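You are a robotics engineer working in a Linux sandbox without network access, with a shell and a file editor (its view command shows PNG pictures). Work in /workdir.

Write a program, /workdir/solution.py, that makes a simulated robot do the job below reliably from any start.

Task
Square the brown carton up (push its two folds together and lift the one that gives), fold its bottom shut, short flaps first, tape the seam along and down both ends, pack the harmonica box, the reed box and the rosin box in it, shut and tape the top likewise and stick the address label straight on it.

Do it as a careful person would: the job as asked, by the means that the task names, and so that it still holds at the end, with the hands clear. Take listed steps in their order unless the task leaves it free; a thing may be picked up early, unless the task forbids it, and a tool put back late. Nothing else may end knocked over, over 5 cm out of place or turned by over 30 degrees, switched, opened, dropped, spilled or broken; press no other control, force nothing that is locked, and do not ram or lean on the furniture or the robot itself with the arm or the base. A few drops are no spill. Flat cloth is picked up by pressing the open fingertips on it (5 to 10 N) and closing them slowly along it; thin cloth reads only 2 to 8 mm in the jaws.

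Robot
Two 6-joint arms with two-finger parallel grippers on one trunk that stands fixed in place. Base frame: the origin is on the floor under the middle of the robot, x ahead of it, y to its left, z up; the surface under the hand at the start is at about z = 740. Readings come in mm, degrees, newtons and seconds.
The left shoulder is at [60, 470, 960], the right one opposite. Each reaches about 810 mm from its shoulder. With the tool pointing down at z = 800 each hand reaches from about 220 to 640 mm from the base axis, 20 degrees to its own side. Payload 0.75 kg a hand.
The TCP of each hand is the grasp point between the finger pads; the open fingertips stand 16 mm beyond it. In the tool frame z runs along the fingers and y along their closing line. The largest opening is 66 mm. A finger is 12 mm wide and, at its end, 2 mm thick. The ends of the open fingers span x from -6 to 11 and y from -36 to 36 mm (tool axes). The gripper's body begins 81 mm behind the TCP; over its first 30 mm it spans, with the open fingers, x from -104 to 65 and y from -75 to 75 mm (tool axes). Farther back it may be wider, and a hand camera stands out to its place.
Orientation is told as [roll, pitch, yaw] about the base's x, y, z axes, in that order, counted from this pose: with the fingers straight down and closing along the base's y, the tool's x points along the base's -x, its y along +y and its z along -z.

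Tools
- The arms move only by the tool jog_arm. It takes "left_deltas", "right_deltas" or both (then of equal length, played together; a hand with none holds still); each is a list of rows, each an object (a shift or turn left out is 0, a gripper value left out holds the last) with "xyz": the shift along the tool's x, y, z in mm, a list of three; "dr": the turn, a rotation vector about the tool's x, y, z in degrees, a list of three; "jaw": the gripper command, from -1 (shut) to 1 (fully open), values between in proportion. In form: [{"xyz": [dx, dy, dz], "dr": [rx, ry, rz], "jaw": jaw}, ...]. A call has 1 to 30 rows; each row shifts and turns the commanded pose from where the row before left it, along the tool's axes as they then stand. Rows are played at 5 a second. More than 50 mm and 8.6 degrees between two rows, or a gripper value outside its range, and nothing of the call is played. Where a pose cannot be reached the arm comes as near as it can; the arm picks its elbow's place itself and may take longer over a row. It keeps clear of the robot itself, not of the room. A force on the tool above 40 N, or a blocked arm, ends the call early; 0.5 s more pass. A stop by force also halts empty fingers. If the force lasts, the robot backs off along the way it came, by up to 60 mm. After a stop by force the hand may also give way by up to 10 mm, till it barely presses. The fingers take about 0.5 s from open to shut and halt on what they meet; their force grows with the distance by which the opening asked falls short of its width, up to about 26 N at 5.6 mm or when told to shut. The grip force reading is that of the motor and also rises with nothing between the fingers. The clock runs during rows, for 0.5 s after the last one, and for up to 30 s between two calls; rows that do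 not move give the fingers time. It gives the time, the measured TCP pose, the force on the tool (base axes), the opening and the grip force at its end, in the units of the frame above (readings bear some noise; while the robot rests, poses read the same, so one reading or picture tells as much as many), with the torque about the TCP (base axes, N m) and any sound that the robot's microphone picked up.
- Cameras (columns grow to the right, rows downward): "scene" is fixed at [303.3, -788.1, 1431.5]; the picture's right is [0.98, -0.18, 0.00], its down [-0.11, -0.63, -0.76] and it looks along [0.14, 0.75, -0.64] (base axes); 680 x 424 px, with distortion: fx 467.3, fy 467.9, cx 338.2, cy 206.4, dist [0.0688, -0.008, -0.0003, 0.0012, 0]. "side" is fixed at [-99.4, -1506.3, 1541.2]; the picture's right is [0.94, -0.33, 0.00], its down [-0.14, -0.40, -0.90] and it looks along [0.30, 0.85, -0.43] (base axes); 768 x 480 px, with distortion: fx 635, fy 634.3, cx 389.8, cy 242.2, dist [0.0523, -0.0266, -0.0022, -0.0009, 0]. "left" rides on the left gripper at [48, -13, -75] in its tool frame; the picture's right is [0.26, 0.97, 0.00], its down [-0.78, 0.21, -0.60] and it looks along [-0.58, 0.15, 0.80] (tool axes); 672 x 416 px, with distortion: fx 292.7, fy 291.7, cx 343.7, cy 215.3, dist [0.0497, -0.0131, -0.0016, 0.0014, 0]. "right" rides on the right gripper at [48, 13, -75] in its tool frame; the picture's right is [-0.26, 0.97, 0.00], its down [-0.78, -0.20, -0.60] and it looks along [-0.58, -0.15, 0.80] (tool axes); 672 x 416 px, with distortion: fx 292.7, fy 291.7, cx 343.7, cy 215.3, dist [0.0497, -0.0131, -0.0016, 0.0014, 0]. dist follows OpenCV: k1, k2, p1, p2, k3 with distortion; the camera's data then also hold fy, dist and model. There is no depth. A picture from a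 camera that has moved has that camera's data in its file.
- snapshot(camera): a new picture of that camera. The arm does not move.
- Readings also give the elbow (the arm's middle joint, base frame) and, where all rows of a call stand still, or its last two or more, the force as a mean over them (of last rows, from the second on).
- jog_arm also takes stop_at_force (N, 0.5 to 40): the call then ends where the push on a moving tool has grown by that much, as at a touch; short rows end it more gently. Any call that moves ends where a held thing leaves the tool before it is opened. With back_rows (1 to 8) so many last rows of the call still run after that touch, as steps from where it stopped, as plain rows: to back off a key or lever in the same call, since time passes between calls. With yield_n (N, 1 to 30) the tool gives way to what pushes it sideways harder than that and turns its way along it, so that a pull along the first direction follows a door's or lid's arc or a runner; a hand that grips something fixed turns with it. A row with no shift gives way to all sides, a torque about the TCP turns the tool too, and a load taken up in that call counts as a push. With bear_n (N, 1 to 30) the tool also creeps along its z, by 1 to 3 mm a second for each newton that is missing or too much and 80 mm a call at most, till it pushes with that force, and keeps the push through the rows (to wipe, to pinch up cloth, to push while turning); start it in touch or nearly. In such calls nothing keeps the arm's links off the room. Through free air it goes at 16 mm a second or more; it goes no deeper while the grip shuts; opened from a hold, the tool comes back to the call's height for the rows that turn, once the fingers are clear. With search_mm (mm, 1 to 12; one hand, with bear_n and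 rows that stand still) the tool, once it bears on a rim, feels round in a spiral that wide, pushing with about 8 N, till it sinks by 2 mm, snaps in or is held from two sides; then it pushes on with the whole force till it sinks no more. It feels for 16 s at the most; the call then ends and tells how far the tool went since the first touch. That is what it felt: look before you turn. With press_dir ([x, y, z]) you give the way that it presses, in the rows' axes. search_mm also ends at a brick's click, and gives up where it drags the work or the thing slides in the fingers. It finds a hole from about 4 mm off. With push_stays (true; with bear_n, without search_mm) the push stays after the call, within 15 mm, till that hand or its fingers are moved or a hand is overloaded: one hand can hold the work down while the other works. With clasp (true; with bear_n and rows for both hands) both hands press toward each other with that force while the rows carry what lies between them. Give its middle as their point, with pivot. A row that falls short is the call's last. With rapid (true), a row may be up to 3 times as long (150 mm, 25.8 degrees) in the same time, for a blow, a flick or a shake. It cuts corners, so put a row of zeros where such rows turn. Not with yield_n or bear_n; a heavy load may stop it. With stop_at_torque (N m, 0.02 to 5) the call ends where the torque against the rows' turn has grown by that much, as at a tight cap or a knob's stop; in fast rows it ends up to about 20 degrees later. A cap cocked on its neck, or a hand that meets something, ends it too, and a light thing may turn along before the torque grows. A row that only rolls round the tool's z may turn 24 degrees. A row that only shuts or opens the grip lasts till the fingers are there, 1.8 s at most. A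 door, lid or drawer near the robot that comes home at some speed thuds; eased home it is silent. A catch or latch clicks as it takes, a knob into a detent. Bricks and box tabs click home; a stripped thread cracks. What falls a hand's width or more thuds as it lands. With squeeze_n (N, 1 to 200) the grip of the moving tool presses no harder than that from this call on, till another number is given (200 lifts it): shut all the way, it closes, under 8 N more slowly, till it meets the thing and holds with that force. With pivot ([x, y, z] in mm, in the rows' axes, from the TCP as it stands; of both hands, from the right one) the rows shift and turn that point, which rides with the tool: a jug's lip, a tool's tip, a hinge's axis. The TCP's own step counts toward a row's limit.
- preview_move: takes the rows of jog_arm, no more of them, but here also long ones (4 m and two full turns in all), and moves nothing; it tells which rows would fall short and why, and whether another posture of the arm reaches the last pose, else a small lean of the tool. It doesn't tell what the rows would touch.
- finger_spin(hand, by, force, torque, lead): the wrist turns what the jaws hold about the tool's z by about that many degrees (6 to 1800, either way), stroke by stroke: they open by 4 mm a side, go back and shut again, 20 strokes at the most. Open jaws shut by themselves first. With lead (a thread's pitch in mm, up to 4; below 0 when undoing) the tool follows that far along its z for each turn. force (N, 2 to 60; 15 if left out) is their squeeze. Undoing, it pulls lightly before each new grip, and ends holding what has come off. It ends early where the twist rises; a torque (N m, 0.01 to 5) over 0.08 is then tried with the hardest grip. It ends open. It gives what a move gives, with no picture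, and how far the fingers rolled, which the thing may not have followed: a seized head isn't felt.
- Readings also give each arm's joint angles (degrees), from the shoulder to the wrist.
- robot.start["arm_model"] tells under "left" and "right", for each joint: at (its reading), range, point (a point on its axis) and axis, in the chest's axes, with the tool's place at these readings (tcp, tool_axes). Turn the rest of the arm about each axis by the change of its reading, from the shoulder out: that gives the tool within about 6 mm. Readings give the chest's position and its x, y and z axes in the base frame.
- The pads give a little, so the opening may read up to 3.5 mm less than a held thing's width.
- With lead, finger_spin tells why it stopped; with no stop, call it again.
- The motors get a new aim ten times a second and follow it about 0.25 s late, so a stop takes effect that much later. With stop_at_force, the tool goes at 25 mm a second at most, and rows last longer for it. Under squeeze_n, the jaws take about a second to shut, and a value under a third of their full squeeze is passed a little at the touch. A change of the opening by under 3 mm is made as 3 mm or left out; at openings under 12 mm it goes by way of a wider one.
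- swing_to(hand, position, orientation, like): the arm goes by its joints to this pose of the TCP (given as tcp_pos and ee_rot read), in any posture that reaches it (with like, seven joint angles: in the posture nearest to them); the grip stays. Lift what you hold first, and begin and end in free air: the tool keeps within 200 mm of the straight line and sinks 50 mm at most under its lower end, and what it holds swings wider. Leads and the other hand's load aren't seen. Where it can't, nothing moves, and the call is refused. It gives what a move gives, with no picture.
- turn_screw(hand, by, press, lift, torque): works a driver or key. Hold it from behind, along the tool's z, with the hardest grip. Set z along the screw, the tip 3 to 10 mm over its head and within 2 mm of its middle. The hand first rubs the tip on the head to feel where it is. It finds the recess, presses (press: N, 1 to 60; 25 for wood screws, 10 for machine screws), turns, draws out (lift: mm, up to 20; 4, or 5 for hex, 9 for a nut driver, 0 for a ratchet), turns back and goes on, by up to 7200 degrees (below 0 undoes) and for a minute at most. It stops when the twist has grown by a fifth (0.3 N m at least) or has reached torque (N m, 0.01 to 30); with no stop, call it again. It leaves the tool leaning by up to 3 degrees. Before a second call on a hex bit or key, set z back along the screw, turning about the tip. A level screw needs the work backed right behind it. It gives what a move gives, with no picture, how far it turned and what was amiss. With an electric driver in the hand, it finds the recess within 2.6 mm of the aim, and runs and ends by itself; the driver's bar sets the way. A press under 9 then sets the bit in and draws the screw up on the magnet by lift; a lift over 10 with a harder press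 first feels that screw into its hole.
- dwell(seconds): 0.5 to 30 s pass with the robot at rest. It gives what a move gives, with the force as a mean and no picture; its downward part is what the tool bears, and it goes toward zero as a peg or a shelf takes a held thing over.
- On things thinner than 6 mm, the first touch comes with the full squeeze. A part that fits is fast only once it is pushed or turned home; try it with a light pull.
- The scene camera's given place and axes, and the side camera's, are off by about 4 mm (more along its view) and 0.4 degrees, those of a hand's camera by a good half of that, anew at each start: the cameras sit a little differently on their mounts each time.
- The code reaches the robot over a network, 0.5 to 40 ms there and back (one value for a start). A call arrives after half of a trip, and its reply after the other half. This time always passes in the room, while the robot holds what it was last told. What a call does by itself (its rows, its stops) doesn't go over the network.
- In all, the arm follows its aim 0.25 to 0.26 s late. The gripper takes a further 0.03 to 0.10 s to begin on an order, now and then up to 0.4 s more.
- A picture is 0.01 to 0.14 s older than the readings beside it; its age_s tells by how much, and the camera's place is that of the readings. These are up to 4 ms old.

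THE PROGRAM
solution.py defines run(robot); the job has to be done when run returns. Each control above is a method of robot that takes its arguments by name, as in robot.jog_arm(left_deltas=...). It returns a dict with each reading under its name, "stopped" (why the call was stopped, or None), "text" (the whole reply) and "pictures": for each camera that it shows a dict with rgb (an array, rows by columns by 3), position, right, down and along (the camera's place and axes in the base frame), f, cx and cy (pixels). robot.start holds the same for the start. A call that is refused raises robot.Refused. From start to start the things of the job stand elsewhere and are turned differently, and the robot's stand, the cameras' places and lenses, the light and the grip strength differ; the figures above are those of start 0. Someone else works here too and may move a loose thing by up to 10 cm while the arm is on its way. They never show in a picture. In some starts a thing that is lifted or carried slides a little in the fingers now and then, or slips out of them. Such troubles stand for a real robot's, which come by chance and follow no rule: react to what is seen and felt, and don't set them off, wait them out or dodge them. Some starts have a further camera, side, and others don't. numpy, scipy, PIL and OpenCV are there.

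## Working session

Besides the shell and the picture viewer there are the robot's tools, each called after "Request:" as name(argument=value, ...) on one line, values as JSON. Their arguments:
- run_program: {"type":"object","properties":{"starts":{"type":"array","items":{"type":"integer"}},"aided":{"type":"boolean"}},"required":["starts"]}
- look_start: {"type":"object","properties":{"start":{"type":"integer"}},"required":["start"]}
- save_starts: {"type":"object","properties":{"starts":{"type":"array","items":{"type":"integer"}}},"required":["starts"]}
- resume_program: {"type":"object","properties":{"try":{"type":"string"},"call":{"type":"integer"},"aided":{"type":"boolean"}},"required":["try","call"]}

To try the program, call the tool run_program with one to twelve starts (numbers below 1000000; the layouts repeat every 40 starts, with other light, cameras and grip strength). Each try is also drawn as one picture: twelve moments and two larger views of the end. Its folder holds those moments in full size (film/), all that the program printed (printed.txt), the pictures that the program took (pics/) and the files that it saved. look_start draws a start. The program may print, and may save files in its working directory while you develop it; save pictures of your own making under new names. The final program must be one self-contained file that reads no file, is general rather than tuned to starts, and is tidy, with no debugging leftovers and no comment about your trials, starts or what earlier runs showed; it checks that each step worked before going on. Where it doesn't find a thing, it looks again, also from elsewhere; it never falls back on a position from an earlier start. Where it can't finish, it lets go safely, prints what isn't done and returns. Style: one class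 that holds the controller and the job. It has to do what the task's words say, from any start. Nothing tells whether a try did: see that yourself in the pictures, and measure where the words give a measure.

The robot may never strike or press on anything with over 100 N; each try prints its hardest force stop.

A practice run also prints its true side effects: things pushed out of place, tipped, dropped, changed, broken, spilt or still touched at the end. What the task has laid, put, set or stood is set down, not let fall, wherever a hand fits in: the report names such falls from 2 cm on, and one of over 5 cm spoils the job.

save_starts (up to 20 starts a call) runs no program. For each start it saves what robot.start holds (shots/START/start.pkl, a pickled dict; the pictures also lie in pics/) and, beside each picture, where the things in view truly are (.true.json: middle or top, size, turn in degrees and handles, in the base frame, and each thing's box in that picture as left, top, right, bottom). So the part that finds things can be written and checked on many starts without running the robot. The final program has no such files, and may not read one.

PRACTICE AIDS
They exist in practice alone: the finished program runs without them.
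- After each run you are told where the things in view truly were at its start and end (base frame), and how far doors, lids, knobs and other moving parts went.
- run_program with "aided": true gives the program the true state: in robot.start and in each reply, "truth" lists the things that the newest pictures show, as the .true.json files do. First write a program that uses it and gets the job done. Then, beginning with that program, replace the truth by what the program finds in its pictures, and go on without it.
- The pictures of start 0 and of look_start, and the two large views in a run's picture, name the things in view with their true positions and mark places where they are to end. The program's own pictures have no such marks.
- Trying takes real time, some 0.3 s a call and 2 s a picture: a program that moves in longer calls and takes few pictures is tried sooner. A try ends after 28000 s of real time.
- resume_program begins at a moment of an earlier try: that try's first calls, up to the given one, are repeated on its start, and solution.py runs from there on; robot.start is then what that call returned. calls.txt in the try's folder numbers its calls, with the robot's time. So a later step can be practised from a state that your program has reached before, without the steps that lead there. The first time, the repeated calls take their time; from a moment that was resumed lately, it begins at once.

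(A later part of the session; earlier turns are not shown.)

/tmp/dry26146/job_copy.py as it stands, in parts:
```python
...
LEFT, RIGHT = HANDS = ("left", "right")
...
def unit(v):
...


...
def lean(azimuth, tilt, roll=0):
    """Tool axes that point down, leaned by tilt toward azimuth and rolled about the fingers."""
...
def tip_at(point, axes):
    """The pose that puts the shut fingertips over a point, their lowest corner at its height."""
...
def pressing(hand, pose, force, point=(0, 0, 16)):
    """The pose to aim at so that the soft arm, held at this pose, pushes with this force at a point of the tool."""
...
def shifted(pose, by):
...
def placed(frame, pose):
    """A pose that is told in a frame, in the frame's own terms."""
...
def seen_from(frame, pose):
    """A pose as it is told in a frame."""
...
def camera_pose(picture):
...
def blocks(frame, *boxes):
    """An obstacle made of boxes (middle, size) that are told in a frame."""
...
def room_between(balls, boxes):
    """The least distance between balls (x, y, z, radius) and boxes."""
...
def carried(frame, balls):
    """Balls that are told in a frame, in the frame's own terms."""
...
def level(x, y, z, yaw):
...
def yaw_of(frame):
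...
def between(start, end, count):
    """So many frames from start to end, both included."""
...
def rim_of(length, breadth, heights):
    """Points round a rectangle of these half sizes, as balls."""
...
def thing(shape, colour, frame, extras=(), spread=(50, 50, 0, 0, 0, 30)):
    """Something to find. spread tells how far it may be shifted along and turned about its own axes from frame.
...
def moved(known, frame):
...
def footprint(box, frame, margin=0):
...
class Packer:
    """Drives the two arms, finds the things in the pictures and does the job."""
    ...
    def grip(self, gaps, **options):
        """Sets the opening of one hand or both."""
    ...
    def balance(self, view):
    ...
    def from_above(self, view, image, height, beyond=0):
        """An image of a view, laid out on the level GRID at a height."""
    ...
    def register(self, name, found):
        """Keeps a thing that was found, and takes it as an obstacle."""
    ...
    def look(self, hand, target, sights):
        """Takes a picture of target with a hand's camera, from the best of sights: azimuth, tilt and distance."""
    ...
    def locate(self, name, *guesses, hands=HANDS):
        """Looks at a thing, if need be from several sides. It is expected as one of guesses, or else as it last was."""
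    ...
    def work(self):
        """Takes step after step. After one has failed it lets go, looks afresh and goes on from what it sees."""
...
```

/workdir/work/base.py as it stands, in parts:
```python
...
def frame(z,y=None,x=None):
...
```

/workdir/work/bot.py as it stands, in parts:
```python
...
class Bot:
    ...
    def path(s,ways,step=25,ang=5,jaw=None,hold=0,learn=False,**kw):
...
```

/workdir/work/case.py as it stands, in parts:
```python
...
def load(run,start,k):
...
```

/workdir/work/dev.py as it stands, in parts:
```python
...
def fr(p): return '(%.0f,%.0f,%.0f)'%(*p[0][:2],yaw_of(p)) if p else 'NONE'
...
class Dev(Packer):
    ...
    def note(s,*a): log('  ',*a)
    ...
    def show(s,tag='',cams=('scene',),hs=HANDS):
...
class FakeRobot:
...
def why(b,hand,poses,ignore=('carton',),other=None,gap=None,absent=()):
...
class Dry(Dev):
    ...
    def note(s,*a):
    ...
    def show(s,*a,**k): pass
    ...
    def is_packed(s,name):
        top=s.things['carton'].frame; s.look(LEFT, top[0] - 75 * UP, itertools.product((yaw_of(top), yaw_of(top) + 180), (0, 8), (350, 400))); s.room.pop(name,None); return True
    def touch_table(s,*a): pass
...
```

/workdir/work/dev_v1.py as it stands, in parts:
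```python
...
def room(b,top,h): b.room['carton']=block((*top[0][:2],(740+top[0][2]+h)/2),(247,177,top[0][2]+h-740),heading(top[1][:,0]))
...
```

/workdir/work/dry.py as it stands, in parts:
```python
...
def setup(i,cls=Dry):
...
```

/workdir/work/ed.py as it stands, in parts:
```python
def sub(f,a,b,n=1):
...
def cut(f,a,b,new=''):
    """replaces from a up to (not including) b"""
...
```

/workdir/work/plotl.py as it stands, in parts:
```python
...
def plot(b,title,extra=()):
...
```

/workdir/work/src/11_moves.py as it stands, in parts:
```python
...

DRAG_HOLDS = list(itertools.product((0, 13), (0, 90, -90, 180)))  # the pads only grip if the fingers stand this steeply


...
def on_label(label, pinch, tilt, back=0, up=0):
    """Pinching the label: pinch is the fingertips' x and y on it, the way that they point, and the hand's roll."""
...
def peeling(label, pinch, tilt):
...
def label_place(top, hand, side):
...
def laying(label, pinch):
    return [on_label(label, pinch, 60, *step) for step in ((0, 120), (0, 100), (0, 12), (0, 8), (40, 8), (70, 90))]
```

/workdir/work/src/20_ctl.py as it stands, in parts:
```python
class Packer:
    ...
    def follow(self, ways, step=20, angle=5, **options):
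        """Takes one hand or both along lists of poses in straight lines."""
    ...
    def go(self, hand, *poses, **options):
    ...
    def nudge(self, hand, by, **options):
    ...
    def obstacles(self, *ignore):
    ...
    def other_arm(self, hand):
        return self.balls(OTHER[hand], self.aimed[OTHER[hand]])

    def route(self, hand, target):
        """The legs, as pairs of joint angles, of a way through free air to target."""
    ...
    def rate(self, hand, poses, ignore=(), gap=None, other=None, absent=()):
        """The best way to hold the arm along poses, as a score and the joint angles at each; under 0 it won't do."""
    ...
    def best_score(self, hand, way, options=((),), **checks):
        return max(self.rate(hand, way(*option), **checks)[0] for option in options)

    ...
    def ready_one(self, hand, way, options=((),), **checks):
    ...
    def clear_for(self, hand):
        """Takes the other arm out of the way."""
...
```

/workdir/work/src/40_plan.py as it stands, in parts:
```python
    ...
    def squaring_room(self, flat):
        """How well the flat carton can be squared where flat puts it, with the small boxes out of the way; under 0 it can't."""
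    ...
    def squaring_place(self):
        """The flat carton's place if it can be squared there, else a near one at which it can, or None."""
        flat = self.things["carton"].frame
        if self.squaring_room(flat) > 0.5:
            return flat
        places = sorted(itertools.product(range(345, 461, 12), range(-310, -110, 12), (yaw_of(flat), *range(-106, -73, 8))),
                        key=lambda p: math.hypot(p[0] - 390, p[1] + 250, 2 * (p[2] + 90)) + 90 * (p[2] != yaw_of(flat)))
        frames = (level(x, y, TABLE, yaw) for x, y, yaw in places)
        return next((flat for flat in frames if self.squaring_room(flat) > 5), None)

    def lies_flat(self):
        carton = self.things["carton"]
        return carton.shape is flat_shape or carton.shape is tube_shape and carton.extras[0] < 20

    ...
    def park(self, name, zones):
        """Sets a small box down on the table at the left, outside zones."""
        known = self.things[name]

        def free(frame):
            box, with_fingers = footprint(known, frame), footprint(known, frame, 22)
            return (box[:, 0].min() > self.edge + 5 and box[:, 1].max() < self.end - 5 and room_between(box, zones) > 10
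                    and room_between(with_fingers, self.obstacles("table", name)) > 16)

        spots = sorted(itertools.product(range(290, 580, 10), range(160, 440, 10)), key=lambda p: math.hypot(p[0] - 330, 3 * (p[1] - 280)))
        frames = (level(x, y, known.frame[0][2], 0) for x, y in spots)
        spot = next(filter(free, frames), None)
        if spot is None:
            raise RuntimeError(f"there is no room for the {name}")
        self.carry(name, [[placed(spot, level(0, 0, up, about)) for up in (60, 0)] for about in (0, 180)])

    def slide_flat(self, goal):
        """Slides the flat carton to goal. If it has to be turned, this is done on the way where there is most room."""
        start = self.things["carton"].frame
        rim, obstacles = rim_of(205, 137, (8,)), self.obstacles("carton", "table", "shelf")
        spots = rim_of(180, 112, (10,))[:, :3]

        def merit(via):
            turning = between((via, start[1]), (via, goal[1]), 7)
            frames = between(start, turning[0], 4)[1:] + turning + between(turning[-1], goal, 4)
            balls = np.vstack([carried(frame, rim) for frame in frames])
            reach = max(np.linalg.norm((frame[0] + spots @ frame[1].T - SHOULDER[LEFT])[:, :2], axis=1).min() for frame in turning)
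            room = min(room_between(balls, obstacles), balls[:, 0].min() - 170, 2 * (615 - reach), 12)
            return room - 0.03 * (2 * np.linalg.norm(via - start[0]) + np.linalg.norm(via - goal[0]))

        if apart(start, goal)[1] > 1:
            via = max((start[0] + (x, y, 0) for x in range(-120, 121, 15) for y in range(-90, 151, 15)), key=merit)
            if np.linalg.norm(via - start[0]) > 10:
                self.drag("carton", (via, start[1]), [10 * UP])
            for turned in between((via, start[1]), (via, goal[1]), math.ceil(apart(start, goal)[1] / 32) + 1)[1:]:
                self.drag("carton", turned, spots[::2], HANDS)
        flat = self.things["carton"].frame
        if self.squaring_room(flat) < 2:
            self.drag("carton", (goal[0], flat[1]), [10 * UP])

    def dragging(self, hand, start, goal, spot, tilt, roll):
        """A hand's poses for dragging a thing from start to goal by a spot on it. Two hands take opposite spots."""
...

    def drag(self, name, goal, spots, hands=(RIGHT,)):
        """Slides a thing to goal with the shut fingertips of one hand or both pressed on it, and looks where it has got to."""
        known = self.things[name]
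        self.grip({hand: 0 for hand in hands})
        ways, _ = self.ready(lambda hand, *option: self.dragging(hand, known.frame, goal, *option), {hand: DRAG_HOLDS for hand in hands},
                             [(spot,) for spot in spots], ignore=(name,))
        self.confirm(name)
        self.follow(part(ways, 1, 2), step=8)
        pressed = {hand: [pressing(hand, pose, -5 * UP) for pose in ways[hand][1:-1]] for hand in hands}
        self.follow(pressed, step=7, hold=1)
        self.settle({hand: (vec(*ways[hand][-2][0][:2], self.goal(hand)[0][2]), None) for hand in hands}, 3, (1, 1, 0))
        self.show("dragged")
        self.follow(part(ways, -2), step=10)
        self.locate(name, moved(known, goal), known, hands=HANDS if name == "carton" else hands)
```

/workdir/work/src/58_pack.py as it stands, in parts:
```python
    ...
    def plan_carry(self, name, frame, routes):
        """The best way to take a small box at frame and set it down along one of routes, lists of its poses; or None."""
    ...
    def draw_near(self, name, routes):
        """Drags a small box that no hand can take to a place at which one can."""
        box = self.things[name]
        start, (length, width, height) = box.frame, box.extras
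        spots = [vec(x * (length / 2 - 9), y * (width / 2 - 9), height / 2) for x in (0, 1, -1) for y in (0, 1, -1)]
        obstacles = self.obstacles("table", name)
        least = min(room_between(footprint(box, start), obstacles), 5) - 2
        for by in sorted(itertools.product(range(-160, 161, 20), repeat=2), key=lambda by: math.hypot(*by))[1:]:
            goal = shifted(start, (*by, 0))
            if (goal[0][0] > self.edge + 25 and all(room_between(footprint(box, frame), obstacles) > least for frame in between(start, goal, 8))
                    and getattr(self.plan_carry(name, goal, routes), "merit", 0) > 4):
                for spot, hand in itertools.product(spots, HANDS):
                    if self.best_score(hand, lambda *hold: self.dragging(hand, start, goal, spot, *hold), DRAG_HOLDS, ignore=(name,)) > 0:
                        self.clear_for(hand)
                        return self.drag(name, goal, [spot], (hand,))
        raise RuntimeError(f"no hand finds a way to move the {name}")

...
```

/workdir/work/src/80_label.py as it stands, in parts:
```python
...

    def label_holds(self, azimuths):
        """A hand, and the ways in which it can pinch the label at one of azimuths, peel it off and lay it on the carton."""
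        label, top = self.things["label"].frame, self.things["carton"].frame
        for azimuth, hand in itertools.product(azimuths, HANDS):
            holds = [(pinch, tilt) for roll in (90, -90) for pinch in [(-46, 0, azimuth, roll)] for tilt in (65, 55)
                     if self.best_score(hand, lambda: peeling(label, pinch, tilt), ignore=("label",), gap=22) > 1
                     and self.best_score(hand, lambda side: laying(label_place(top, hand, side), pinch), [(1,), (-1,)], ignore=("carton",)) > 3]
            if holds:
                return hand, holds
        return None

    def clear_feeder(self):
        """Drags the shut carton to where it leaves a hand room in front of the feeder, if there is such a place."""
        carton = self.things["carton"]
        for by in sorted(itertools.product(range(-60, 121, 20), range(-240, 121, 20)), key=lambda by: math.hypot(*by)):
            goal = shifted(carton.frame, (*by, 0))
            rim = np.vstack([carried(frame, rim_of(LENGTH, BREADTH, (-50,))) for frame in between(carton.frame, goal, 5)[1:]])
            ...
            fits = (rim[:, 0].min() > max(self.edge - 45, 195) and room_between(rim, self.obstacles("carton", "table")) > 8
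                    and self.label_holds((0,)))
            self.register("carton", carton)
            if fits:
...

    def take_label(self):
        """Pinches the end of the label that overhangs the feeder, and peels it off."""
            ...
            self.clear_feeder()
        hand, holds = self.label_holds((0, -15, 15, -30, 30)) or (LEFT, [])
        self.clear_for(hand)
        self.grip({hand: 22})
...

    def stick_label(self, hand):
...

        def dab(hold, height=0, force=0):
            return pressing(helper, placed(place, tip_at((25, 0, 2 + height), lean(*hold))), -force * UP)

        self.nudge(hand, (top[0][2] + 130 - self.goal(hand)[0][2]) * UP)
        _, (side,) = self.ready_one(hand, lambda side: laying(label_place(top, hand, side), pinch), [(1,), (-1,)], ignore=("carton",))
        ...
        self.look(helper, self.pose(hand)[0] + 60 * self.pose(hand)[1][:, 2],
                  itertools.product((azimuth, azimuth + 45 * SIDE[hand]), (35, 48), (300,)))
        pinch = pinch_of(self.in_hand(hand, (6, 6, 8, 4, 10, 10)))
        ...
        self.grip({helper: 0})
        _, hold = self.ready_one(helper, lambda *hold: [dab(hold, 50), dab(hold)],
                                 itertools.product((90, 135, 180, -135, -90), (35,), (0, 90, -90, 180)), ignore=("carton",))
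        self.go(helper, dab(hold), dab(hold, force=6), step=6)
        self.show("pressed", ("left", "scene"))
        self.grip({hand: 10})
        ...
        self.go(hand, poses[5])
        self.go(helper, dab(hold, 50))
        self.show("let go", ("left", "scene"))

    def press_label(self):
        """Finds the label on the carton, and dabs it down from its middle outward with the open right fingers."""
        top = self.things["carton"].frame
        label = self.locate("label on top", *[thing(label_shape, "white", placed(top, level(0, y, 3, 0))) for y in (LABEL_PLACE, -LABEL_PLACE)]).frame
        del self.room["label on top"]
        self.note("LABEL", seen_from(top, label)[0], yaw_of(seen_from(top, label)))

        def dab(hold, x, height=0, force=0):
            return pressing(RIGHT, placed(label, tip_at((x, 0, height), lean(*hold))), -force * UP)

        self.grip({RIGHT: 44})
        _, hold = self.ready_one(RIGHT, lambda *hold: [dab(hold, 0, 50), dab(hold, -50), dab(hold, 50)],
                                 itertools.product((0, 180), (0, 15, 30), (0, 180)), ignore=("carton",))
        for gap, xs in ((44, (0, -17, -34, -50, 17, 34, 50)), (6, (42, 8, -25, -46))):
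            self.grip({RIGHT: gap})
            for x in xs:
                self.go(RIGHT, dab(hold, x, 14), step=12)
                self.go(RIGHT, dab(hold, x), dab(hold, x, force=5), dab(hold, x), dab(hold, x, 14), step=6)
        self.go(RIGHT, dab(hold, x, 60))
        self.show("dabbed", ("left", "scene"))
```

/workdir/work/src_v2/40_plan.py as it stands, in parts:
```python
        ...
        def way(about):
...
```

View /workdir/work/c1.png

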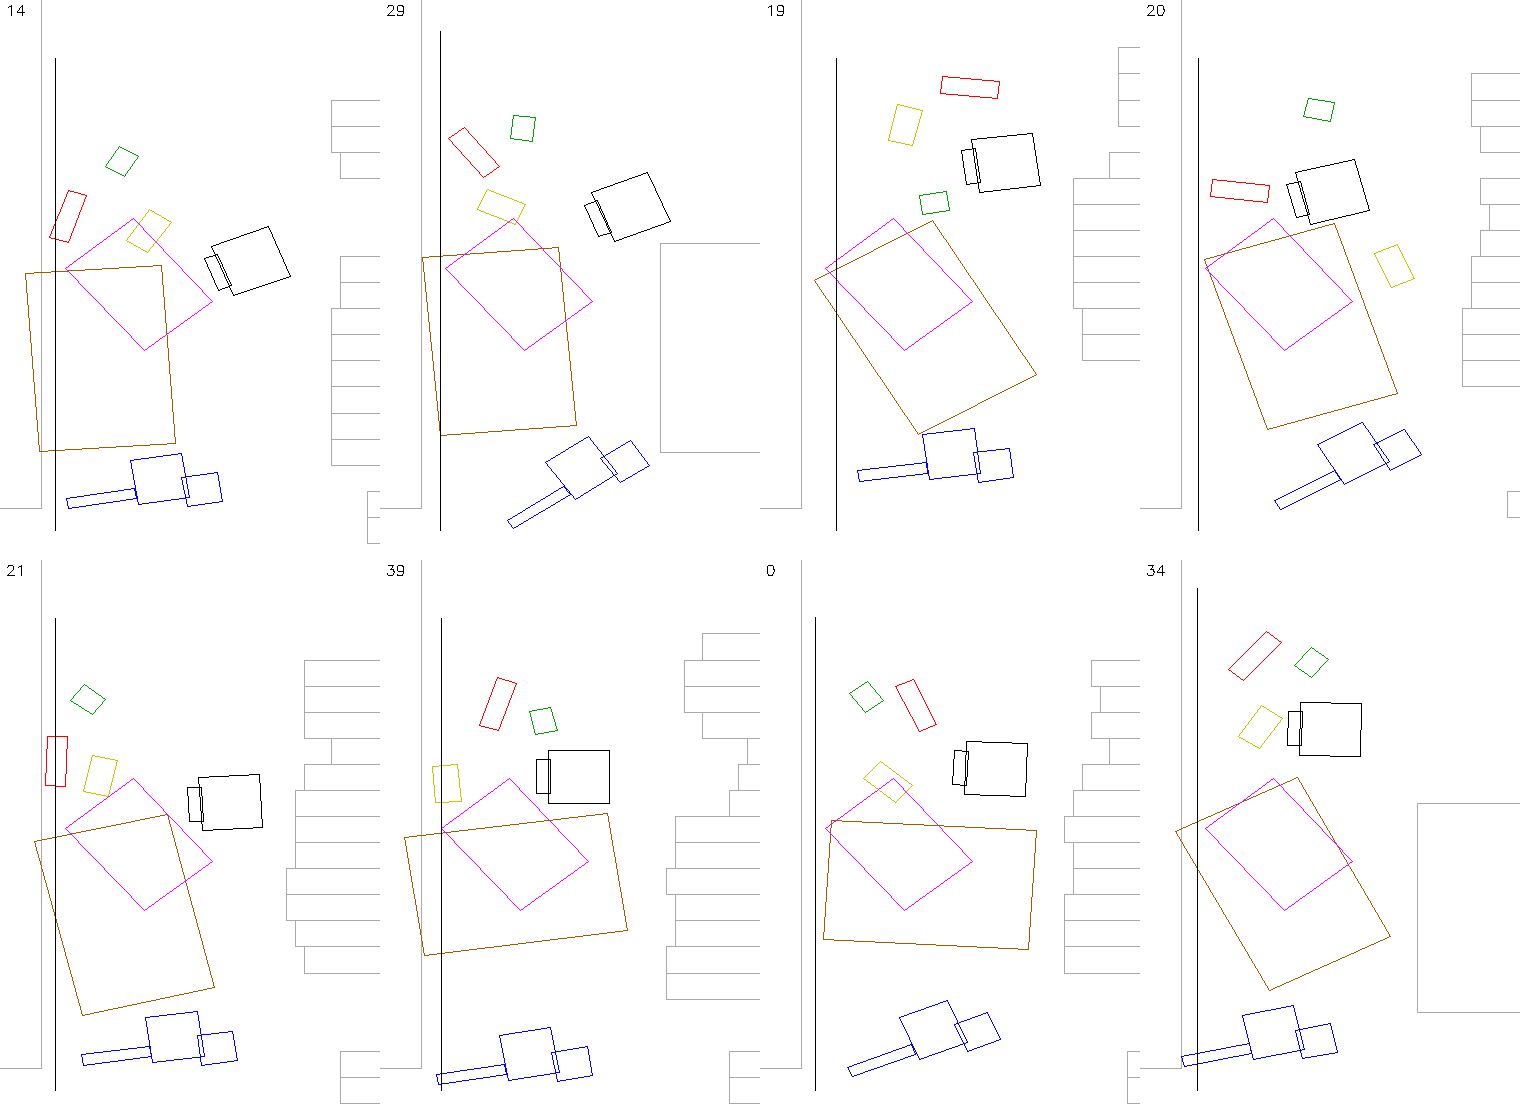

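```bash
cd /workdir/work; cp -r src src_v4; cat > /tmp/e6.py <<'E'
import sys; sys.path.insert(0,'/workdir/work')
from ed import *
sub('11_moves.py','''    return [on_label(label, pinch, 60, *step) for step in ((0, 120), (0, 100), (0, 12), (0, 8), (40, 8), (70, 90))]
''','''    return [on_label(label, pinch, 60, *step) for step in ((0, 120), (0, 100), (0, 12), (0, 8), (40, 8), (70, 90))]


def pinning(label, *hold):
    """The other hand's shut fingertips over and on the label's free end."""
    return [placed(label, tip_at((25, 0, height), lean(*hold))) for height in (52, 2)]


PINNING_HOLDS = list(itertools.product((180, 135, -135, 90, -90), (35, 50), (0, 90, -90, 180)))
''')
cut('80_label.py','    def label_holds','    def take_label','''    def label_sides(self, hand):
        """The long flaps on which the other hand can hold the label down when this one lays it there."""
        top = self.things["carton"].frame
        return [(side,) for side in (1, -1) if any(self.rate(OTHER[hand], pinning(label_place(top, hand, side), *hold), ("carton",))[0] > 5
                                                   for hold in PINNING_HOLDS)]

    def label_holds(self, *azimuths):
        """A hand, and the ways in which it can pinch the label at one of azimuths, peel it off and lay it on the carton."""
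        label, top = self.things["label"].frame, self.things["carton"].frame
        for azimuth, hand in itertools.product(azimuths, HANDS):
            holds = [(pinch, tilt) for roll in (90, -90) for pinch in [(-46, 0, azimuth, roll)] for tilt in (65, 55)
                     if self.best_score(hand, lambda: peeling(label, pinch, tilt), ignore=("label",), gap=22) > 1
                     and self.best_score(hand, lambda side: laying(label_place(top, hand, side), pinch), self.label_sides(hand), ignore=("carton",)) > 3]
            if holds:
                return hand, holds
        return None

    def clear_feeder(self):
        """Drags the shut carton to where it leaves a hand room in front of the feeder, if there is such a place."""
        carton = self.things["carton"]
        for by in sorted(itertools.product(range(-60, 121, 20), range(-160, 261, 20)), key=lambda by: math.hypot(*by)):
            goal = shifted(carton.frame, (*by, 0))
            rim = np.vstack([carried(frame, rim_of(LENGTH, BREADTH, (-50,))) for frame in between(carton.frame, goal, 5)[1:]])
            self.register("carton", moved(carton, shifted(goal, 8 * unit(self.things["label"].frame[0] - goal[0]))))
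            fits = (rim[:, 0].min() > max(self.edge - 45, 195) and room_between(rim, self.obstacles("carton", "table")) > 8
                    and self.label_holds(0))
            self.register("carton", carton)
            if fits and self.drag_alone("carton", goal, [UP]):
                return

''')
sub('80_label.py','self.label_holds((0,))','self.label_holds(0)')
sub('80_label.py','self.label_holds((0, -15, 15, -30, 30))','self.label_holds(0, -15, 15, -30, 30)')
cut('80_label.py','        def dab(hold, height=0, force=0):','        self.nudge(hand, (top')
sub('80_label.py','''OTHER[hand]

        self.nudge''','''OTHER[hand]
        self.nudge''')
sub('80_label.py','''pinch), [(1,), (-1,)], ignore=("carton",))
        azimuth''','''pinch), self.label_sides(hand), ignore=("carton",))
        azimuth''')
sub('80_label.py','(35, 48), (300,)))','(35, 48), (300, 380)))')
cut('80_label.py','        _, hold = self.ready_one(helper,','        self.show("pressed"','''        (above, on), _ = self.ready_one(helper, lambda *hold: pinning(place, *hold), PINNING_HOLDS, ignore=("carton",))
        self.go(helper, on, pressing(helper, on, -6 * UP), step=6)
''')
sub('80_label.py','self.go(helper, dab(hold, 50))','self.go(helper, above)')
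sub('20_ctl.py','return max(self.rate(hand, way(*option), **checks)[0] for option in options)','return max((self.rate(hand, way(*option), **checks)[0] for option in options), default=-1)')
cut('58_pack.py','''                    and getattr(self.plan_carry''','        raise RuntimeError(f"no hand finds','''                    and getattr(self.plan_carry(name, goal, routes), "merit", 0) > 4 and self.drag_alone(name, goal, spots)):
                return
''')
sub('40_plan.py','    def drag(self, name, goal, spots, hands=(RIGHT,)):','''    def drag_alone(self, name, goal, spots):
        """Drags a thing to goal by the first of spots that one of the hands can follow. Tells whether one can."""
        start = self.things[name].frame
        for spot, hand in itertools.product(spots, HANDS[::-1]):
            if self.best_score(hand, lambda *hold: self.dragging(hand, start, goal, spot, *hold), DRAG_HOLDS, ignore=(name,)) > 0:
                self.clear_for(hand)
                self.drag(name, goal, [spot], (hand,))
                return True
        return False

    def drag(self, name, goal, spots, hands=(RIGHT,)):''')
cut('40_plan.py','        frames = (level(x, y, TABLE, yaw) for x, y, yaw in places)','    def lies_flat','''        best = 1.5, None
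        for x, y, yaw in places:
            best = max(best, (self.squaring_room(level(x, y, TABLE, yaw)), level(x, y, TABLE, yaw)), key=lambda entry: entry[0])
            if best[0] > 5:
                break
        return best[1]

''')
E
python3 /tmp/e6.py; export OMP_NUM_THREADS=1; (python3 dry.py "[14,21]" & python3 dry.py "[29,20]"; wait) 2>&1 | cut -c1-250
```

```text
29 OK t=1173 calls 425 cpu 9 min score 2
Couldn't press the label down: there is no room or reach for the next move.
14 FAIL at press the label down: there is no room or reach for the next move t=1199 calls 431 cpu 15 min score 2
Couldn't pack the reed box: no hand finds a way to move the reed box.
20 FAIL at pack the reed box: no hand finds a way to move the reed box t=593 calls 192 cpu 19 min score 8

     WHY right (0, 0, 0) unreach [(0, 633), (1, 640), (2, 610)]
     WHY right (0, 0, 180) unreach [(0, 635), (1, 642), (2, 611)]
     WHY right (0, 15, 0) unreach [(0, 651), (1, 662), (2, 624)]
21 OK t=1248 calls 456 cpu 18 min score 2
```

```bash
cd /workdir/work; cat > /tmp/e7.py <<'E'
import sys; sys.path.insert(0,'/workdir/work')
from ed import *
cut('80_label.py','    def press_label',None,'''    def press_label(self):
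        """Finds the label on the carton, and dabs it down from its middle outward with the nearer hand's open fingers."""
        top = self.things["carton"].frame
        label = self.locate("label on top", *[thing(label_shape, "white", placed(top, level(0, y, 3, 0))) for y in (LABEL_PLACE, -LABEL_PLACE)]).frame
        del self.room["label on top"]
        self.note("LABEL", seen_from(top, label)[0], yaw_of(seen_from(top, label)))
        hand = LEFT if label[0][1] > 0 else RIGHT

        def dab(hold, x, height=0, force=0):
            return pressing(hand, placed(label, tip_at((x, 0, height), lean(*hold))), -force * UP)

        self.clear_for(hand)
        self.grip({hand: 44})
        _, hold = self.ready_one(hand, lambda *hold: [dab(hold, 0, 50), dab(hold, -50), dab(hold, 50)],
                                 itertools.product((0, 180), (0, 15, 30), (0, 180)), ignore=("carton",))
        for gap, xs in ((44, (0, -17, -34, -50, 17, 34, 50)), (6, (42, 8, -25, -46))):
            self.grip({hand: gap})
            for x in xs:
                self.go(hand, dab(hold, x, 14), step=12)
                self.go(hand, dab(hold, x), dab(hold, x, force=5), dab(hold, x), dab(hold, x, 14), step=6)
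        self.go(hand, dab(hold, x, 60))
        self.show("dabbed", ("left", "scene"))
''')
sub('11_moves.py','''DRAG_HOLDS = list(itertools.product((0, 13), (0, 90, -90, 180)))  # the pads only grip if the fingers stand this steeply
''','''def drag_holds(*tilts):
    """The pads grip the better, the more steeply the fingers stand."""
    return list(itertools.product(tilts, (0, 90, -90, 180)))
''')
cut('40_plan.py','        for spot, hand in itertools.product(spots, HANDS[::-1]):','        return False','''        for holds, spot, hand in itertools.product((drag_holds(0, 13), drag_holds(20)), spots, HANDS[::-1]):
            if self.best_score(hand, lambda *hold: self.dragging(hand, start, goal, spot, *hold), holds, ignore=(name,)) > 0:
                self.clear_for(hand)
                self.drag(name, goal, [spot], (hand,), holds)
                return True
''')
sub('40_plan.py','def drag(self, name, goal, spots, hands=(RIGHT,)):','def drag(self, name, goal, spots, hands=(RIGHT,), holds=drag_holds(0, 13)):')
sub('40_plan.py','{hand: DRAG_HOLDS for hand in hands}','{hand: holds for hand in hands}')
E
python3 /tmp/e7.py; export OMP_NUM_THREADS=1; (python3 dry.py "[14,19]" & python3 dry.py "[20,39]"; wait) 2>&1 | cut -c1-250; grep -h SURVEY ../runs/05[678]_start*/log.txt | awk '{print $4,$5}' | tr '\n' ';'
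```

```text
14 OK t=1286 calls 475 cpu 15 min score 2
Couldn't put the rosin box aside: there is no room for the rosin box.
19 FAIL at put the rosin box aside: there is no room for the rosin box t=25 calls 18 cpu 2 min score 28

Couldn't pack the reed box: no hand finds a way to move the reed box.
20 FAIL at pack the reed box: no hand finds a way to move the reed box t=593 calls 192 cpu 19 min score 8

Couldn't slide the flat carton clear: there is no room or reach for the next move.
39 FAIL at slide the flat carton clear: there is no room or reach for the next move t=117 calls 67 cpu 12 min score 14
     WHY left (array([-180., -112.,   10.]), 0, 0) unreach [(0, 801), (1, 798), (2, 827), (3, 854), (4, 878), (5, 880)]
     WHY left (array([-180., -112.,   10.]), 0, 90) unreach [(0, 799), (1, 797), (2, 826), (3, 852), (4, 876), (5, 879)]
     WHY left (array([-180., -112.,   10.]), 0, -90) unreach [(0, 798), (1, 796), (2, 825), (3, 852), (4, 875), (5, 878)]
     WHY right (array([  69.2, -112. ,   10. ]), 0, 90) ['q4 0..0 q5 44..61 q6 105..106 q3>82 q2<42 label 28 first 57']
     WHY right (array([  69.2, -112. ,   10. ]), 0, -90) ['q4 0..0 q5 45..61 q6 -74..-73 q3>82 q2<42 label 28 first 57']
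     WHY right (array([  69.2, -112. ,   10. ]), 0, 0) ['q4 0..0 q5 45..62 q6 15..16 q3>81 q2<42 label 42 first 57']
211.0 off;211.0 off;247.0 off;247.0 off;211.0 off;217.0 off;211.0 off;253.0 off;211.0 394.0;217.0 442.0;253.0 400.0;247.0 394.0;211.0 442.0;217.0 394.0;247.0 394.0;211.0 400.0;205.0 496.0;253.0 394.0;211.0 394.0;217.0 442.0;127.0 442.0;247.0 394.0;151.0 442.0;211.0 442.0;217.0 442.0;217.0 442.0;247.0 388.0;211.0 400.0;301.0 394.0;
```

```bash
cd /workdir/work; export OMP_NUM_THREADS=1; cat > /tmp/t20.py <<'E'
import sys; sys.path.insert(0,'/workdir/work')
from dry import *
b=setup(20)
old=b.draw_near
def dn(name,routes):
    box=b.things[name]; start=box.frame; l,w,h=box.extras
    print(fr(start),[ (n,fr(t.frame)) for n,t in b.things.items()])
    for by in [(0,-60),(-40,-60),(-60,-60),(-80,-80),(-100,-100),(-60,-120),(-120,-60),(-140,-140),(-160,-100),(-160,-160)]:
        goal=shifted(start,(*by,0)); p=b.plan_carry(name,goal,routes)
        print(by,min(room_between(footprint(box,f),b.obstacles('table',name)) for f in between(start,goal,8)).round(),p and (p.hand,p.merit), why(b,RIGHT,b.dragging(RIGHT,start,goal,vec(-30,17,13),20,0),(name,)))
    raise Exception('x')
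b.draw_near=dn
try: b.work()
except Exception as e: print(e)
E
python3 /tmp/t20.py 2>&1 | cut -c1-250
```

```text
(609,-92,114) [('carton', '(299,-27,-85)'), ('gun', '(499,-550,30)'), ('label', '(459,72,14)'), ('reed box', '(609,-92,114)'), ('harmonica box', '(330,310,180)'), ('rosin box', '(459,267,-12)')]
(0, -60) 94.0 None ['q4 1..3 q5 45..59 q6 -10..-3 q3>46 q2<58 clutter 70 first 62']
(-40, -60) 94.0 None ['q4 1..3 q5 38..59 q6 -8..-3 q3>46 q2<58 table 76 first 62']
(-60, -60) 94.0 ('right', np.float64(2.1423934983128237)) ['q4 1..2 q5 35..59 q6 -6..-3 q3>46 q2<58 carton 62 first 62']
(-80, -80) 90.0 ('right', np.float64(2.498882237438851)) ['q4 1..3 q5 31..59 q6 -8..-3 q3>46 q2<58 carton 52 first 62']
(-100, -100) 73.0 ('right', np.float64(2.7745152989409694)) ['q4 1..5 q5 27..59 q6 -10..-3 q3>46 q2<58 carton 54 first 62']
(-60, -120) 94.0 ('right', np.float64(2.4911952158037995)) ['q4 1..7 q5 31..59 q6 -16..-3 q3>46 q2<58 table 76 first 62']
(-120, -60) 52.0 ('right', np.float64(2.7526076510735122)) ['q4 0..1 q5 27..59 q6 -3..-1 q3>46 q2<58 carton 10 first 62']
(-140, -140) 65.0 ('right', np.float64(2.983140522044142)) ['q4 1..8 q5 20..59 q6 -17..-3 q3>46 q2<58 carton 52 first 62']
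(-160, -100) 24.0 None ['q4 1..2 q5 20..59 q6 -4..-3 q3>46 q2<58 carton 21 first 62']
(-160, -160) 66.0 ('right', np.float64(3.168082195272448)) ['q4 1..12 q5 17..59 q6 -21..-3 q3>46 q2<58 carton 52 first 62']
x
```

```bash
cd /workdir/work; export OMP_NUM_THREADS=1; cat > /tmp/e8.py <<'E'
import sys; sys.path.insert(0,'/workdir/work')
from ed import *
sub('58_pack.py','''and getattr(self.plan_carry(name, goal, routes), "merit", 0) > 4 and self.drag_alone(name, goal, spots)):''','''and all(self.plan_carry(name, frame, routes) for frame in between(start, goal, 4)[2:]) and self.drag_alone(name, goal, spots)):''')
cut('40_plan.py','        spots = sorted(itertools.product(range(290, 580, 10)','        spot = next(filter','''        spots = sorted(itertools.product(range(260, 580, 10), range(160, 440, 10), (0, 90)),
                       key=lambda p: math.hypot(p[0] - 290, 3 * (p[1] - 280)) + p[2])
        frames = (level(x, y, known.frame[0][2], yaw) for x, y, yaw in spots)
''')
E
python3 /tmp/e8.py; cat > /tmp/t39.py <<'E'
import sys; sys.path.insert(0,'/workdir/work')
from plotl import *
b=setup(39); ims=[]
old=b.drag
def dr(name,goal,*a):
    print('drag',fr(b.things[name].frame),fr(goal)); ims.append(plot(b,'',blocks(goal,((0,0,0),(410,274,1))))); old(name,goal,*a)
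b.drag=dr
try: b.work()
except Exception as e: print(e)
print(fr(b.squaring_place()))
cv2.imwrite('/workdir/work/c1.png',np.hstack(ims[:4]))
E
(python3 dry.py "[19,20]" & python3 /tmp/t39.py; wait) 2>&1 | cut -c1-250
```

```text
drag (233,5,-86) (273,5,-86)
drag (372,-226,-172) (417,-166,-172)
drag (417,-166,-172) (417,-166,-145)
Couldn't slide the flat carton clear: there is no room or reach for the next move.
there is no room or reach for the next move
(345,-274,-90)
19 OK t=1178 calls 424 cpu 17 min score 3
Couldn't pack the reed box: there is no room or reach for the next move.
20 FAIL at pack the reed box: there is no room or reach for the next move t=654 calls 217 cpu 14 min score 2
     WHY left (95.0, 0, 400, 45) ['q4 26..26 q5 102..102 q6 96..96 q3>30 q2<39 other -48 first -48', 'q4 -153..-153 q5 -102..-102 q6 -83..-83 q3>30 q2<39 other -48 first -48']
     WHY left (95.0, 8, 350, 0) ['q4 6..6 q5 81..81 q6 143..143 q3>46 q2<34 other -76 first -76', 'q4 -173..-173 q5 -81..-81 q6 -36..-36 q3>46 q2<34 other -76 first -76']
     WHY left (-85.0, 0, 400, 90) ['q4 -27..-27 q5 106..106 q6 -124..-124 q3>22 q2<43 other -48 first -48']
```

```bash
cd /workdir/work; export OMP_NUM_THREADS=1; cat > /tmp/e9.py <<'E'
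import sys; sys.path.insert(0,'/workdir/work')
from ed import *
sub('40_plan.py','spots[::2]','spots[::3]')
sub('58_pack.py','''        top = self.things["carton"].frame
        view = self.look(LEFT, top[0] - 75''','''        top = self.things["carton"].frame
        self.clear_for(LEFT)
        view = self.look(LEFT, top[0] - 75''')
E
python3 /tmp/e9.py; sed -i "s/top=s.things\['carton'\].frame; s.look(LEFT, top/top=s.things['carton'].frame; s.clear_for(LEFT); s.look(LEFT, top/" dev.py
(python3 dry.py "[0,20]" & python3 /tmp/t39.py; wait) 2>&1 | cut -c1-250; cat edge.py | head -30; ls ../runs/058_start12 | head -20
```

```text
0 OK t=1252 calls 463 cpu 17 min score 2
drag (233,5,-86) (273,5,-86)
drag (372,-226,-172) (417,-166,-172)
drag (417,-166,-172) (417,-166,-145)
drag (417,-166,-145) (417,-166,-117)
drag (417,-166,-117) (417,-166,-90)
drag (417,-166,-90) (345,-274,-90)
drag (370,-135,-50) (322,-90,-85)
drag (370,-135,-50) (390,-155,-50)
NONE
20 OK t=1150 calls 405 cpu 19 min score 2
from base import *
def sample(img,uv):
    uv=uv.astype(np.float32); return cv2.remap(img,uv[...,0],uv[...,1],cv2.INTER_LINEAR,borderMode=cv2.BORDER_REPLICATE)
def fingermask(rgbs):
    a=np.stack([r.max(2) for r in rgbs]).astype(np.float32); m=(np.percentile(a,85,axis=0)<75)
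    return cv2.dilate(m.astype(np.uint8),np.ones((9,9)))>0
def pts(segs,ds=8):
    P=[];T=[];I=[]
    for i,(a,b,*_) in enumerate(segs):
        a=A(*a);b=A(*b);L=np.linalg.norm(b-a);n=max(2,int(L/ds))
        for t in np.linspace(3/L,1-3/L,n): P.append(a+t*(b-a));T.append((b-a)/L);I.append(i)
    return np.array(P),np.array(T),np.array(I)
def measure(cam,feat,mask,P,T,kind,p,R,rng):
    """kind: channel index, sign: inside on left of direction (seen from above)"""
    uv=cam.proj(P,p,R);t=cam.proj(P+T,p,R)-uv;t/=np.linalg.norm(t,axis=1)[:,None];n=np.column_stack([-t[:,1],t[:,0]])
    s=np.arange(-rng-2,rng+2.01,.5);Q=uv[:,None]+n[:,None]*s[None,:,None]
    H,W=mask.shape;ok=(uv[:,0]>4)&(uv[:,0]<W-5)&(uv[:,1]>4)&(uv[:,1]<H-5)&(((P-p)@R)[:,2]>30)
    bad=sample(mask.astype(np.float32),Q)>0
    out=np.zeros(len(P));st=np.zeros(len(P))
    for k in set(kind):
        m=np.array([x==k for x in kind]);v=sample(feat[k],Q[m])
        g=np.zeros_like(v)
        if k=='line': g[:,4:-4]=np.minimum(v[:,:-8],v[:,8:])*.5+.25*(v[:,:-8]+v[:,8:])-v[:,4:-4]
        else: g[:,2:-2]=v[:,:-4]-v[:,4:]
        g[bad[m]]=0
        j=np.clip(np.argmax(g,1),1,len(s)-2);r=np.arange(len(j));a,b,c=g[r,j-1],g[r,j],g[r,j+1]
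        out[m]=s[j]+.5*np.clip(.5*(a-c)/np.minimum(a-2*b+c,-1e-6),-1,1);st[m]=b
    ok&=(st>12)&~bad[:,len(s)//2]
    return uv+n*out[:,None],n,ok
__pycache__
calls.txt
case001.pkl
case002.pkl
case003.pkl
case004.pkl
case005.pkl
case006.pkl
case007.pkl
case008.pkl
case009.pkl
case010.pkl
case011.pkl
case012.pkl
case013.pkl
case014.pkl
case015.pkl
case016.pkl
case017.pkl
case018.pkl
```

```bash
cd /workdir/work; ls ../runs/058_start12/pics | head -20; cat ../runs/058_start12/pics/$(ls ../runs/058_start12/pics | grep json | head -1); cat case.py | head -40; cat pic.py
```

```text
000_left.json
000_left.png
000_right.json
000_right.png
000_scene.json
000_scene.png
000_side.json
000_side.png
007_left.json
007_left.png
009_left.json
009_left.png
014_left.json
014_left.png
017_left.json
017_left.png
021_left.json
021_left.png
024_left.json
024_left.png
{"position": [289.2, 94.6, 1070.8], "right": [-0.2508, 0.9679, 0.0206], "down": [0.7861, 0.1911, 0.5879], "along": [0.565, 0.1636, -0.8087], "f": 292.7, "cx": 343.7, "cy": 215.3, "fy": 291.7, "dist": [0.0497, -0.0131, -0.0016, 0.0014, 0], "model": "radial", "age_s": 0.048}from dry import *
from mont import mont
from PIL import Image
def load(run,start,k):
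    d=f'/workdir/runs/{run}_start{start}'; c=pickle.load(open(d+'/case%03d.pkl'%k,'rb')); b=Packer(FakeRobot(start%40)); b.__dict__.update(c['cal']); V=[]
    for v in c['views']:
        v=SimpleNamespace(**v)
        snaps=[int(l.split()[0]) for l in open(d+'/calls.txt') if 'snapshot' in l]; pics=[f for f in sorted(glob.glob(d+'/pics/*.png'),key=lambda f:int(f.split('/')[-1].split('_')[0])) if '/000_' not in f]
        k0=min(range(len(snaps)),key=lambda k:abs(snaps[k]-v.n))-(len(snaps)-len(pics))
        for f in [pics[k] for k in sorted(range(len(pics)),key=lambda k:abs(k-k0)) if v.camera in pics[k]]:
            v.rgb=np.array(Image.open(f).convert('RGB'))
            if not hasattr(v,'sum') or v.sum==int(v.rgb.sum()): break
        b.balance(v); V.append(v)
    G=[]
    for g in c['guesses']:
        G.append(thing(globals()[g['shape']],g['colour'],g['frame'],g['extras'],*([c['spread']] if 'spread' in c else [])))
    return b,V,G,c
def draw(b,V,scale=1,cols=2,out='/workdir/work/c1.png',crop=0,like=None):
    matches,_,(solids,eyes)=b.debug; ims=[]
    for k in range(len(V)):
        im=V[k].balanced*150 if not like else np.dstack([likeness(V[k],like)*200]*3)
        im=cv2.resize(np.clip(im,0,255).astype(np.uint8),None,fx=2,fy=2); 
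        im[cv2.resize(V[k].hidden,None,fx=2,fy=2)>0,2]+=40
        for s in solids:
            i,j,sh=outline(s,eyes[k],4/V[k].focal[0]); C=np.vstack(s)
            if len(i):
                for u in project(V[k],eyes[k],C[i]+sh*(C[j]-C[i])): cv2.circle(im,tuple(np.clip(2*u+.5,-99,9999).round().astype(int).tolist()),0,(0,255,0),-1)
        for t,v,i,j,sh,px,o in matches:
            if v==k:
                for u in px: cv2.circle(im,tuple((2*u+.5).round().astype(int).tolist()),1,(255,0,255),-1)
        if crop:
            u=np.clip(2*project(V[k],eyes[k],np.vstack(solids[0]).mean(0)[None])[0],crop,np.array(im.shape[1::-1])-crop).astype(int); im=im[u[1]-crop:u[1]+crop,u[0]-crop:u[0]+crop]
        ims.append(im)
    mont(ims,cols,out,scale/2)
if __name__=='__main__':
    b,V,G,c=load(sys.argv[1],int(sys.argv[2]),int(sys.argv[3])); g=G[0]; tf=true_frame(c['truth'],c['name'],g); print(fr(g.frame),g.extras,tf and (fr(tf[0]),tf[1]))
    b.fit([g],V); print(fr(g.frame),g.extras,g.agreement); draw(b,V,float(sys.argv[4]),len(V) if len(V)<4 else 2,crop=int(sys.argv[5]))
import sys,glob,os;sys.path.insert(0,'/workdir/work')
from mont import *
def pics(run,start):
    d=f'/workdir/runs/{run}_start{start}'
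    snaps=[int(l.split()[0]) for l in open(d+'/calls.txt') if 'snapshot' in l]
    P=[f for f in sorted(glob.glob(d+'/pics/*.png'),key=lambda f:int(f.split('/')[-1].split('_')[0])) if '/000_' not in f]
    return dict(zip(snaps[len(snaps)-len(P):],P)) if len(P)<=len(snaps) else dict(zip(snaps,P[len(P)-len(snaps):]))
def get(run,start,n,cam):
    P=pics(run,start); return P[max(k for k in P if k<=n and cam in os.path.basename(P[k]))]
if __name__=='__main__':
    # pic.py cols scale crop|- run:start:call:cam ...
    I=[];N=[]
    for a in sys.argv[4:]:
        run,start,ns,cam=a.split(':')[:4]
        for n in ns.split(','):
            i=Image.open(get(run,start,int(n),cam)).convert('RGB'); crop=(a.split(':')+[sys.argv[3]])[4]
            I.append(i if crop=='-' else i.crop([int(v) for v in crop.split(',')])); N.append(f'{start}:{n}')
    mont(I,int(sys.argv[1]),'/workdir/work/c1.png',float(sys.argv[2]),N)
```

```bash
cd /workdir/work; export OMP_NUM_THREADS=1; cat > survviews.py <<'E'
import sys; sys.path.insert(0,'/workdir/work')
from dry import *
import json
from PIL import Image
def survey_views(run,start):
    d=f'/workdir/runs/{run}_start{start}'
    b=Packer(FakeRobot(start%40)); st=pickle.load(open(d+'/s2.pkl','rb')); b.__dict__.update({k:v for k,v in st.items() if k in('offset','shift','skew','grey','things','room','edge','end')})
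    P=[f for f in sorted(glob.glob(d+'/pics/*.png'),key=lambda f:int(f.split('/')[-1].split('_')[0])) if '/000_' not in f][:16]; V=[]; cnt={LEFT:0,RIGHT:0}
    for f in P:
        cam=f.split('_')[-1][:-4]; jf=f[:-3]+'json'
        j=json.load(open(jf if os.path.exists(jf) else d+'/pics/000_%s.json'%cam))
        if cam in HANDS and cnt[cam]>=7 or cam not in HANDS and any(v.camera==cam for v in V): continue
        v=SimpleNamespace(camera=cam,told=camera_pose(j),distortion=j.get('dist',[0]*5),focal=vec(j['f'],j.get('fy',j['f'])),centre=vec(j['cx'],j['cy']),rgb=np.array(Image.open(f).convert('RGB')),read=None)
        if cam in HANDS: v.read=vec(*SURVEY[cam][cnt[cam]]); cnt[cam]+=1
        b.balance(v); V.append(v)
    return b,V
if __name__=='__main__':
    ims=[]
    for run,s in eval(sys.argv[1]):
        b,V=survey_views(run,s)
        C=np.array([b.from_above(v,v.balanced,TABLE) for v in V]); S=np.array([b.from_above(v,v.hidden,TABLE,1)==0 for v in V])
        C[~S]=np.nan
        med=np.nanmedian(C,axis=0); dev=np.nanmedian(np.abs(C-med).sum(3),axis=0)
        im=np.vstack([np.clip(np.nan_to_num(med)*150,0,255)[:60],np.dstack([np.clip(np.nan_to_num(dev)*600,0,255)]*3)[:60]]).astype(np.uint8)
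        im=cv2.resize(im,None,fx=2,fy=2,interpolation=cv2.INTER_NEAREST); r=int((b.edge-100)/3+1); im[r,:12]=(255,0,0); im[r+120,:12]=(255,0,0)
        cv2.putText(im,'%d %d'%(s,b.edge),(20,20),0,.5,(255,255,0)); ims.append(im)
    while len(ims)%3: ims.append(ims[0]*0)
    cv2.imwrite('/workdir/work/c1.png',np.vstack([np.hstack(ims[k:k+3]) for k in range(0,len(ims),3)])[...,::-1])
E
python3 -W ignore survviews.py "[('058',s) for s in (0,2,4,5,8,11,12,13,16,25,26)]+[('057',17)]"
```

```text
(no output)
```

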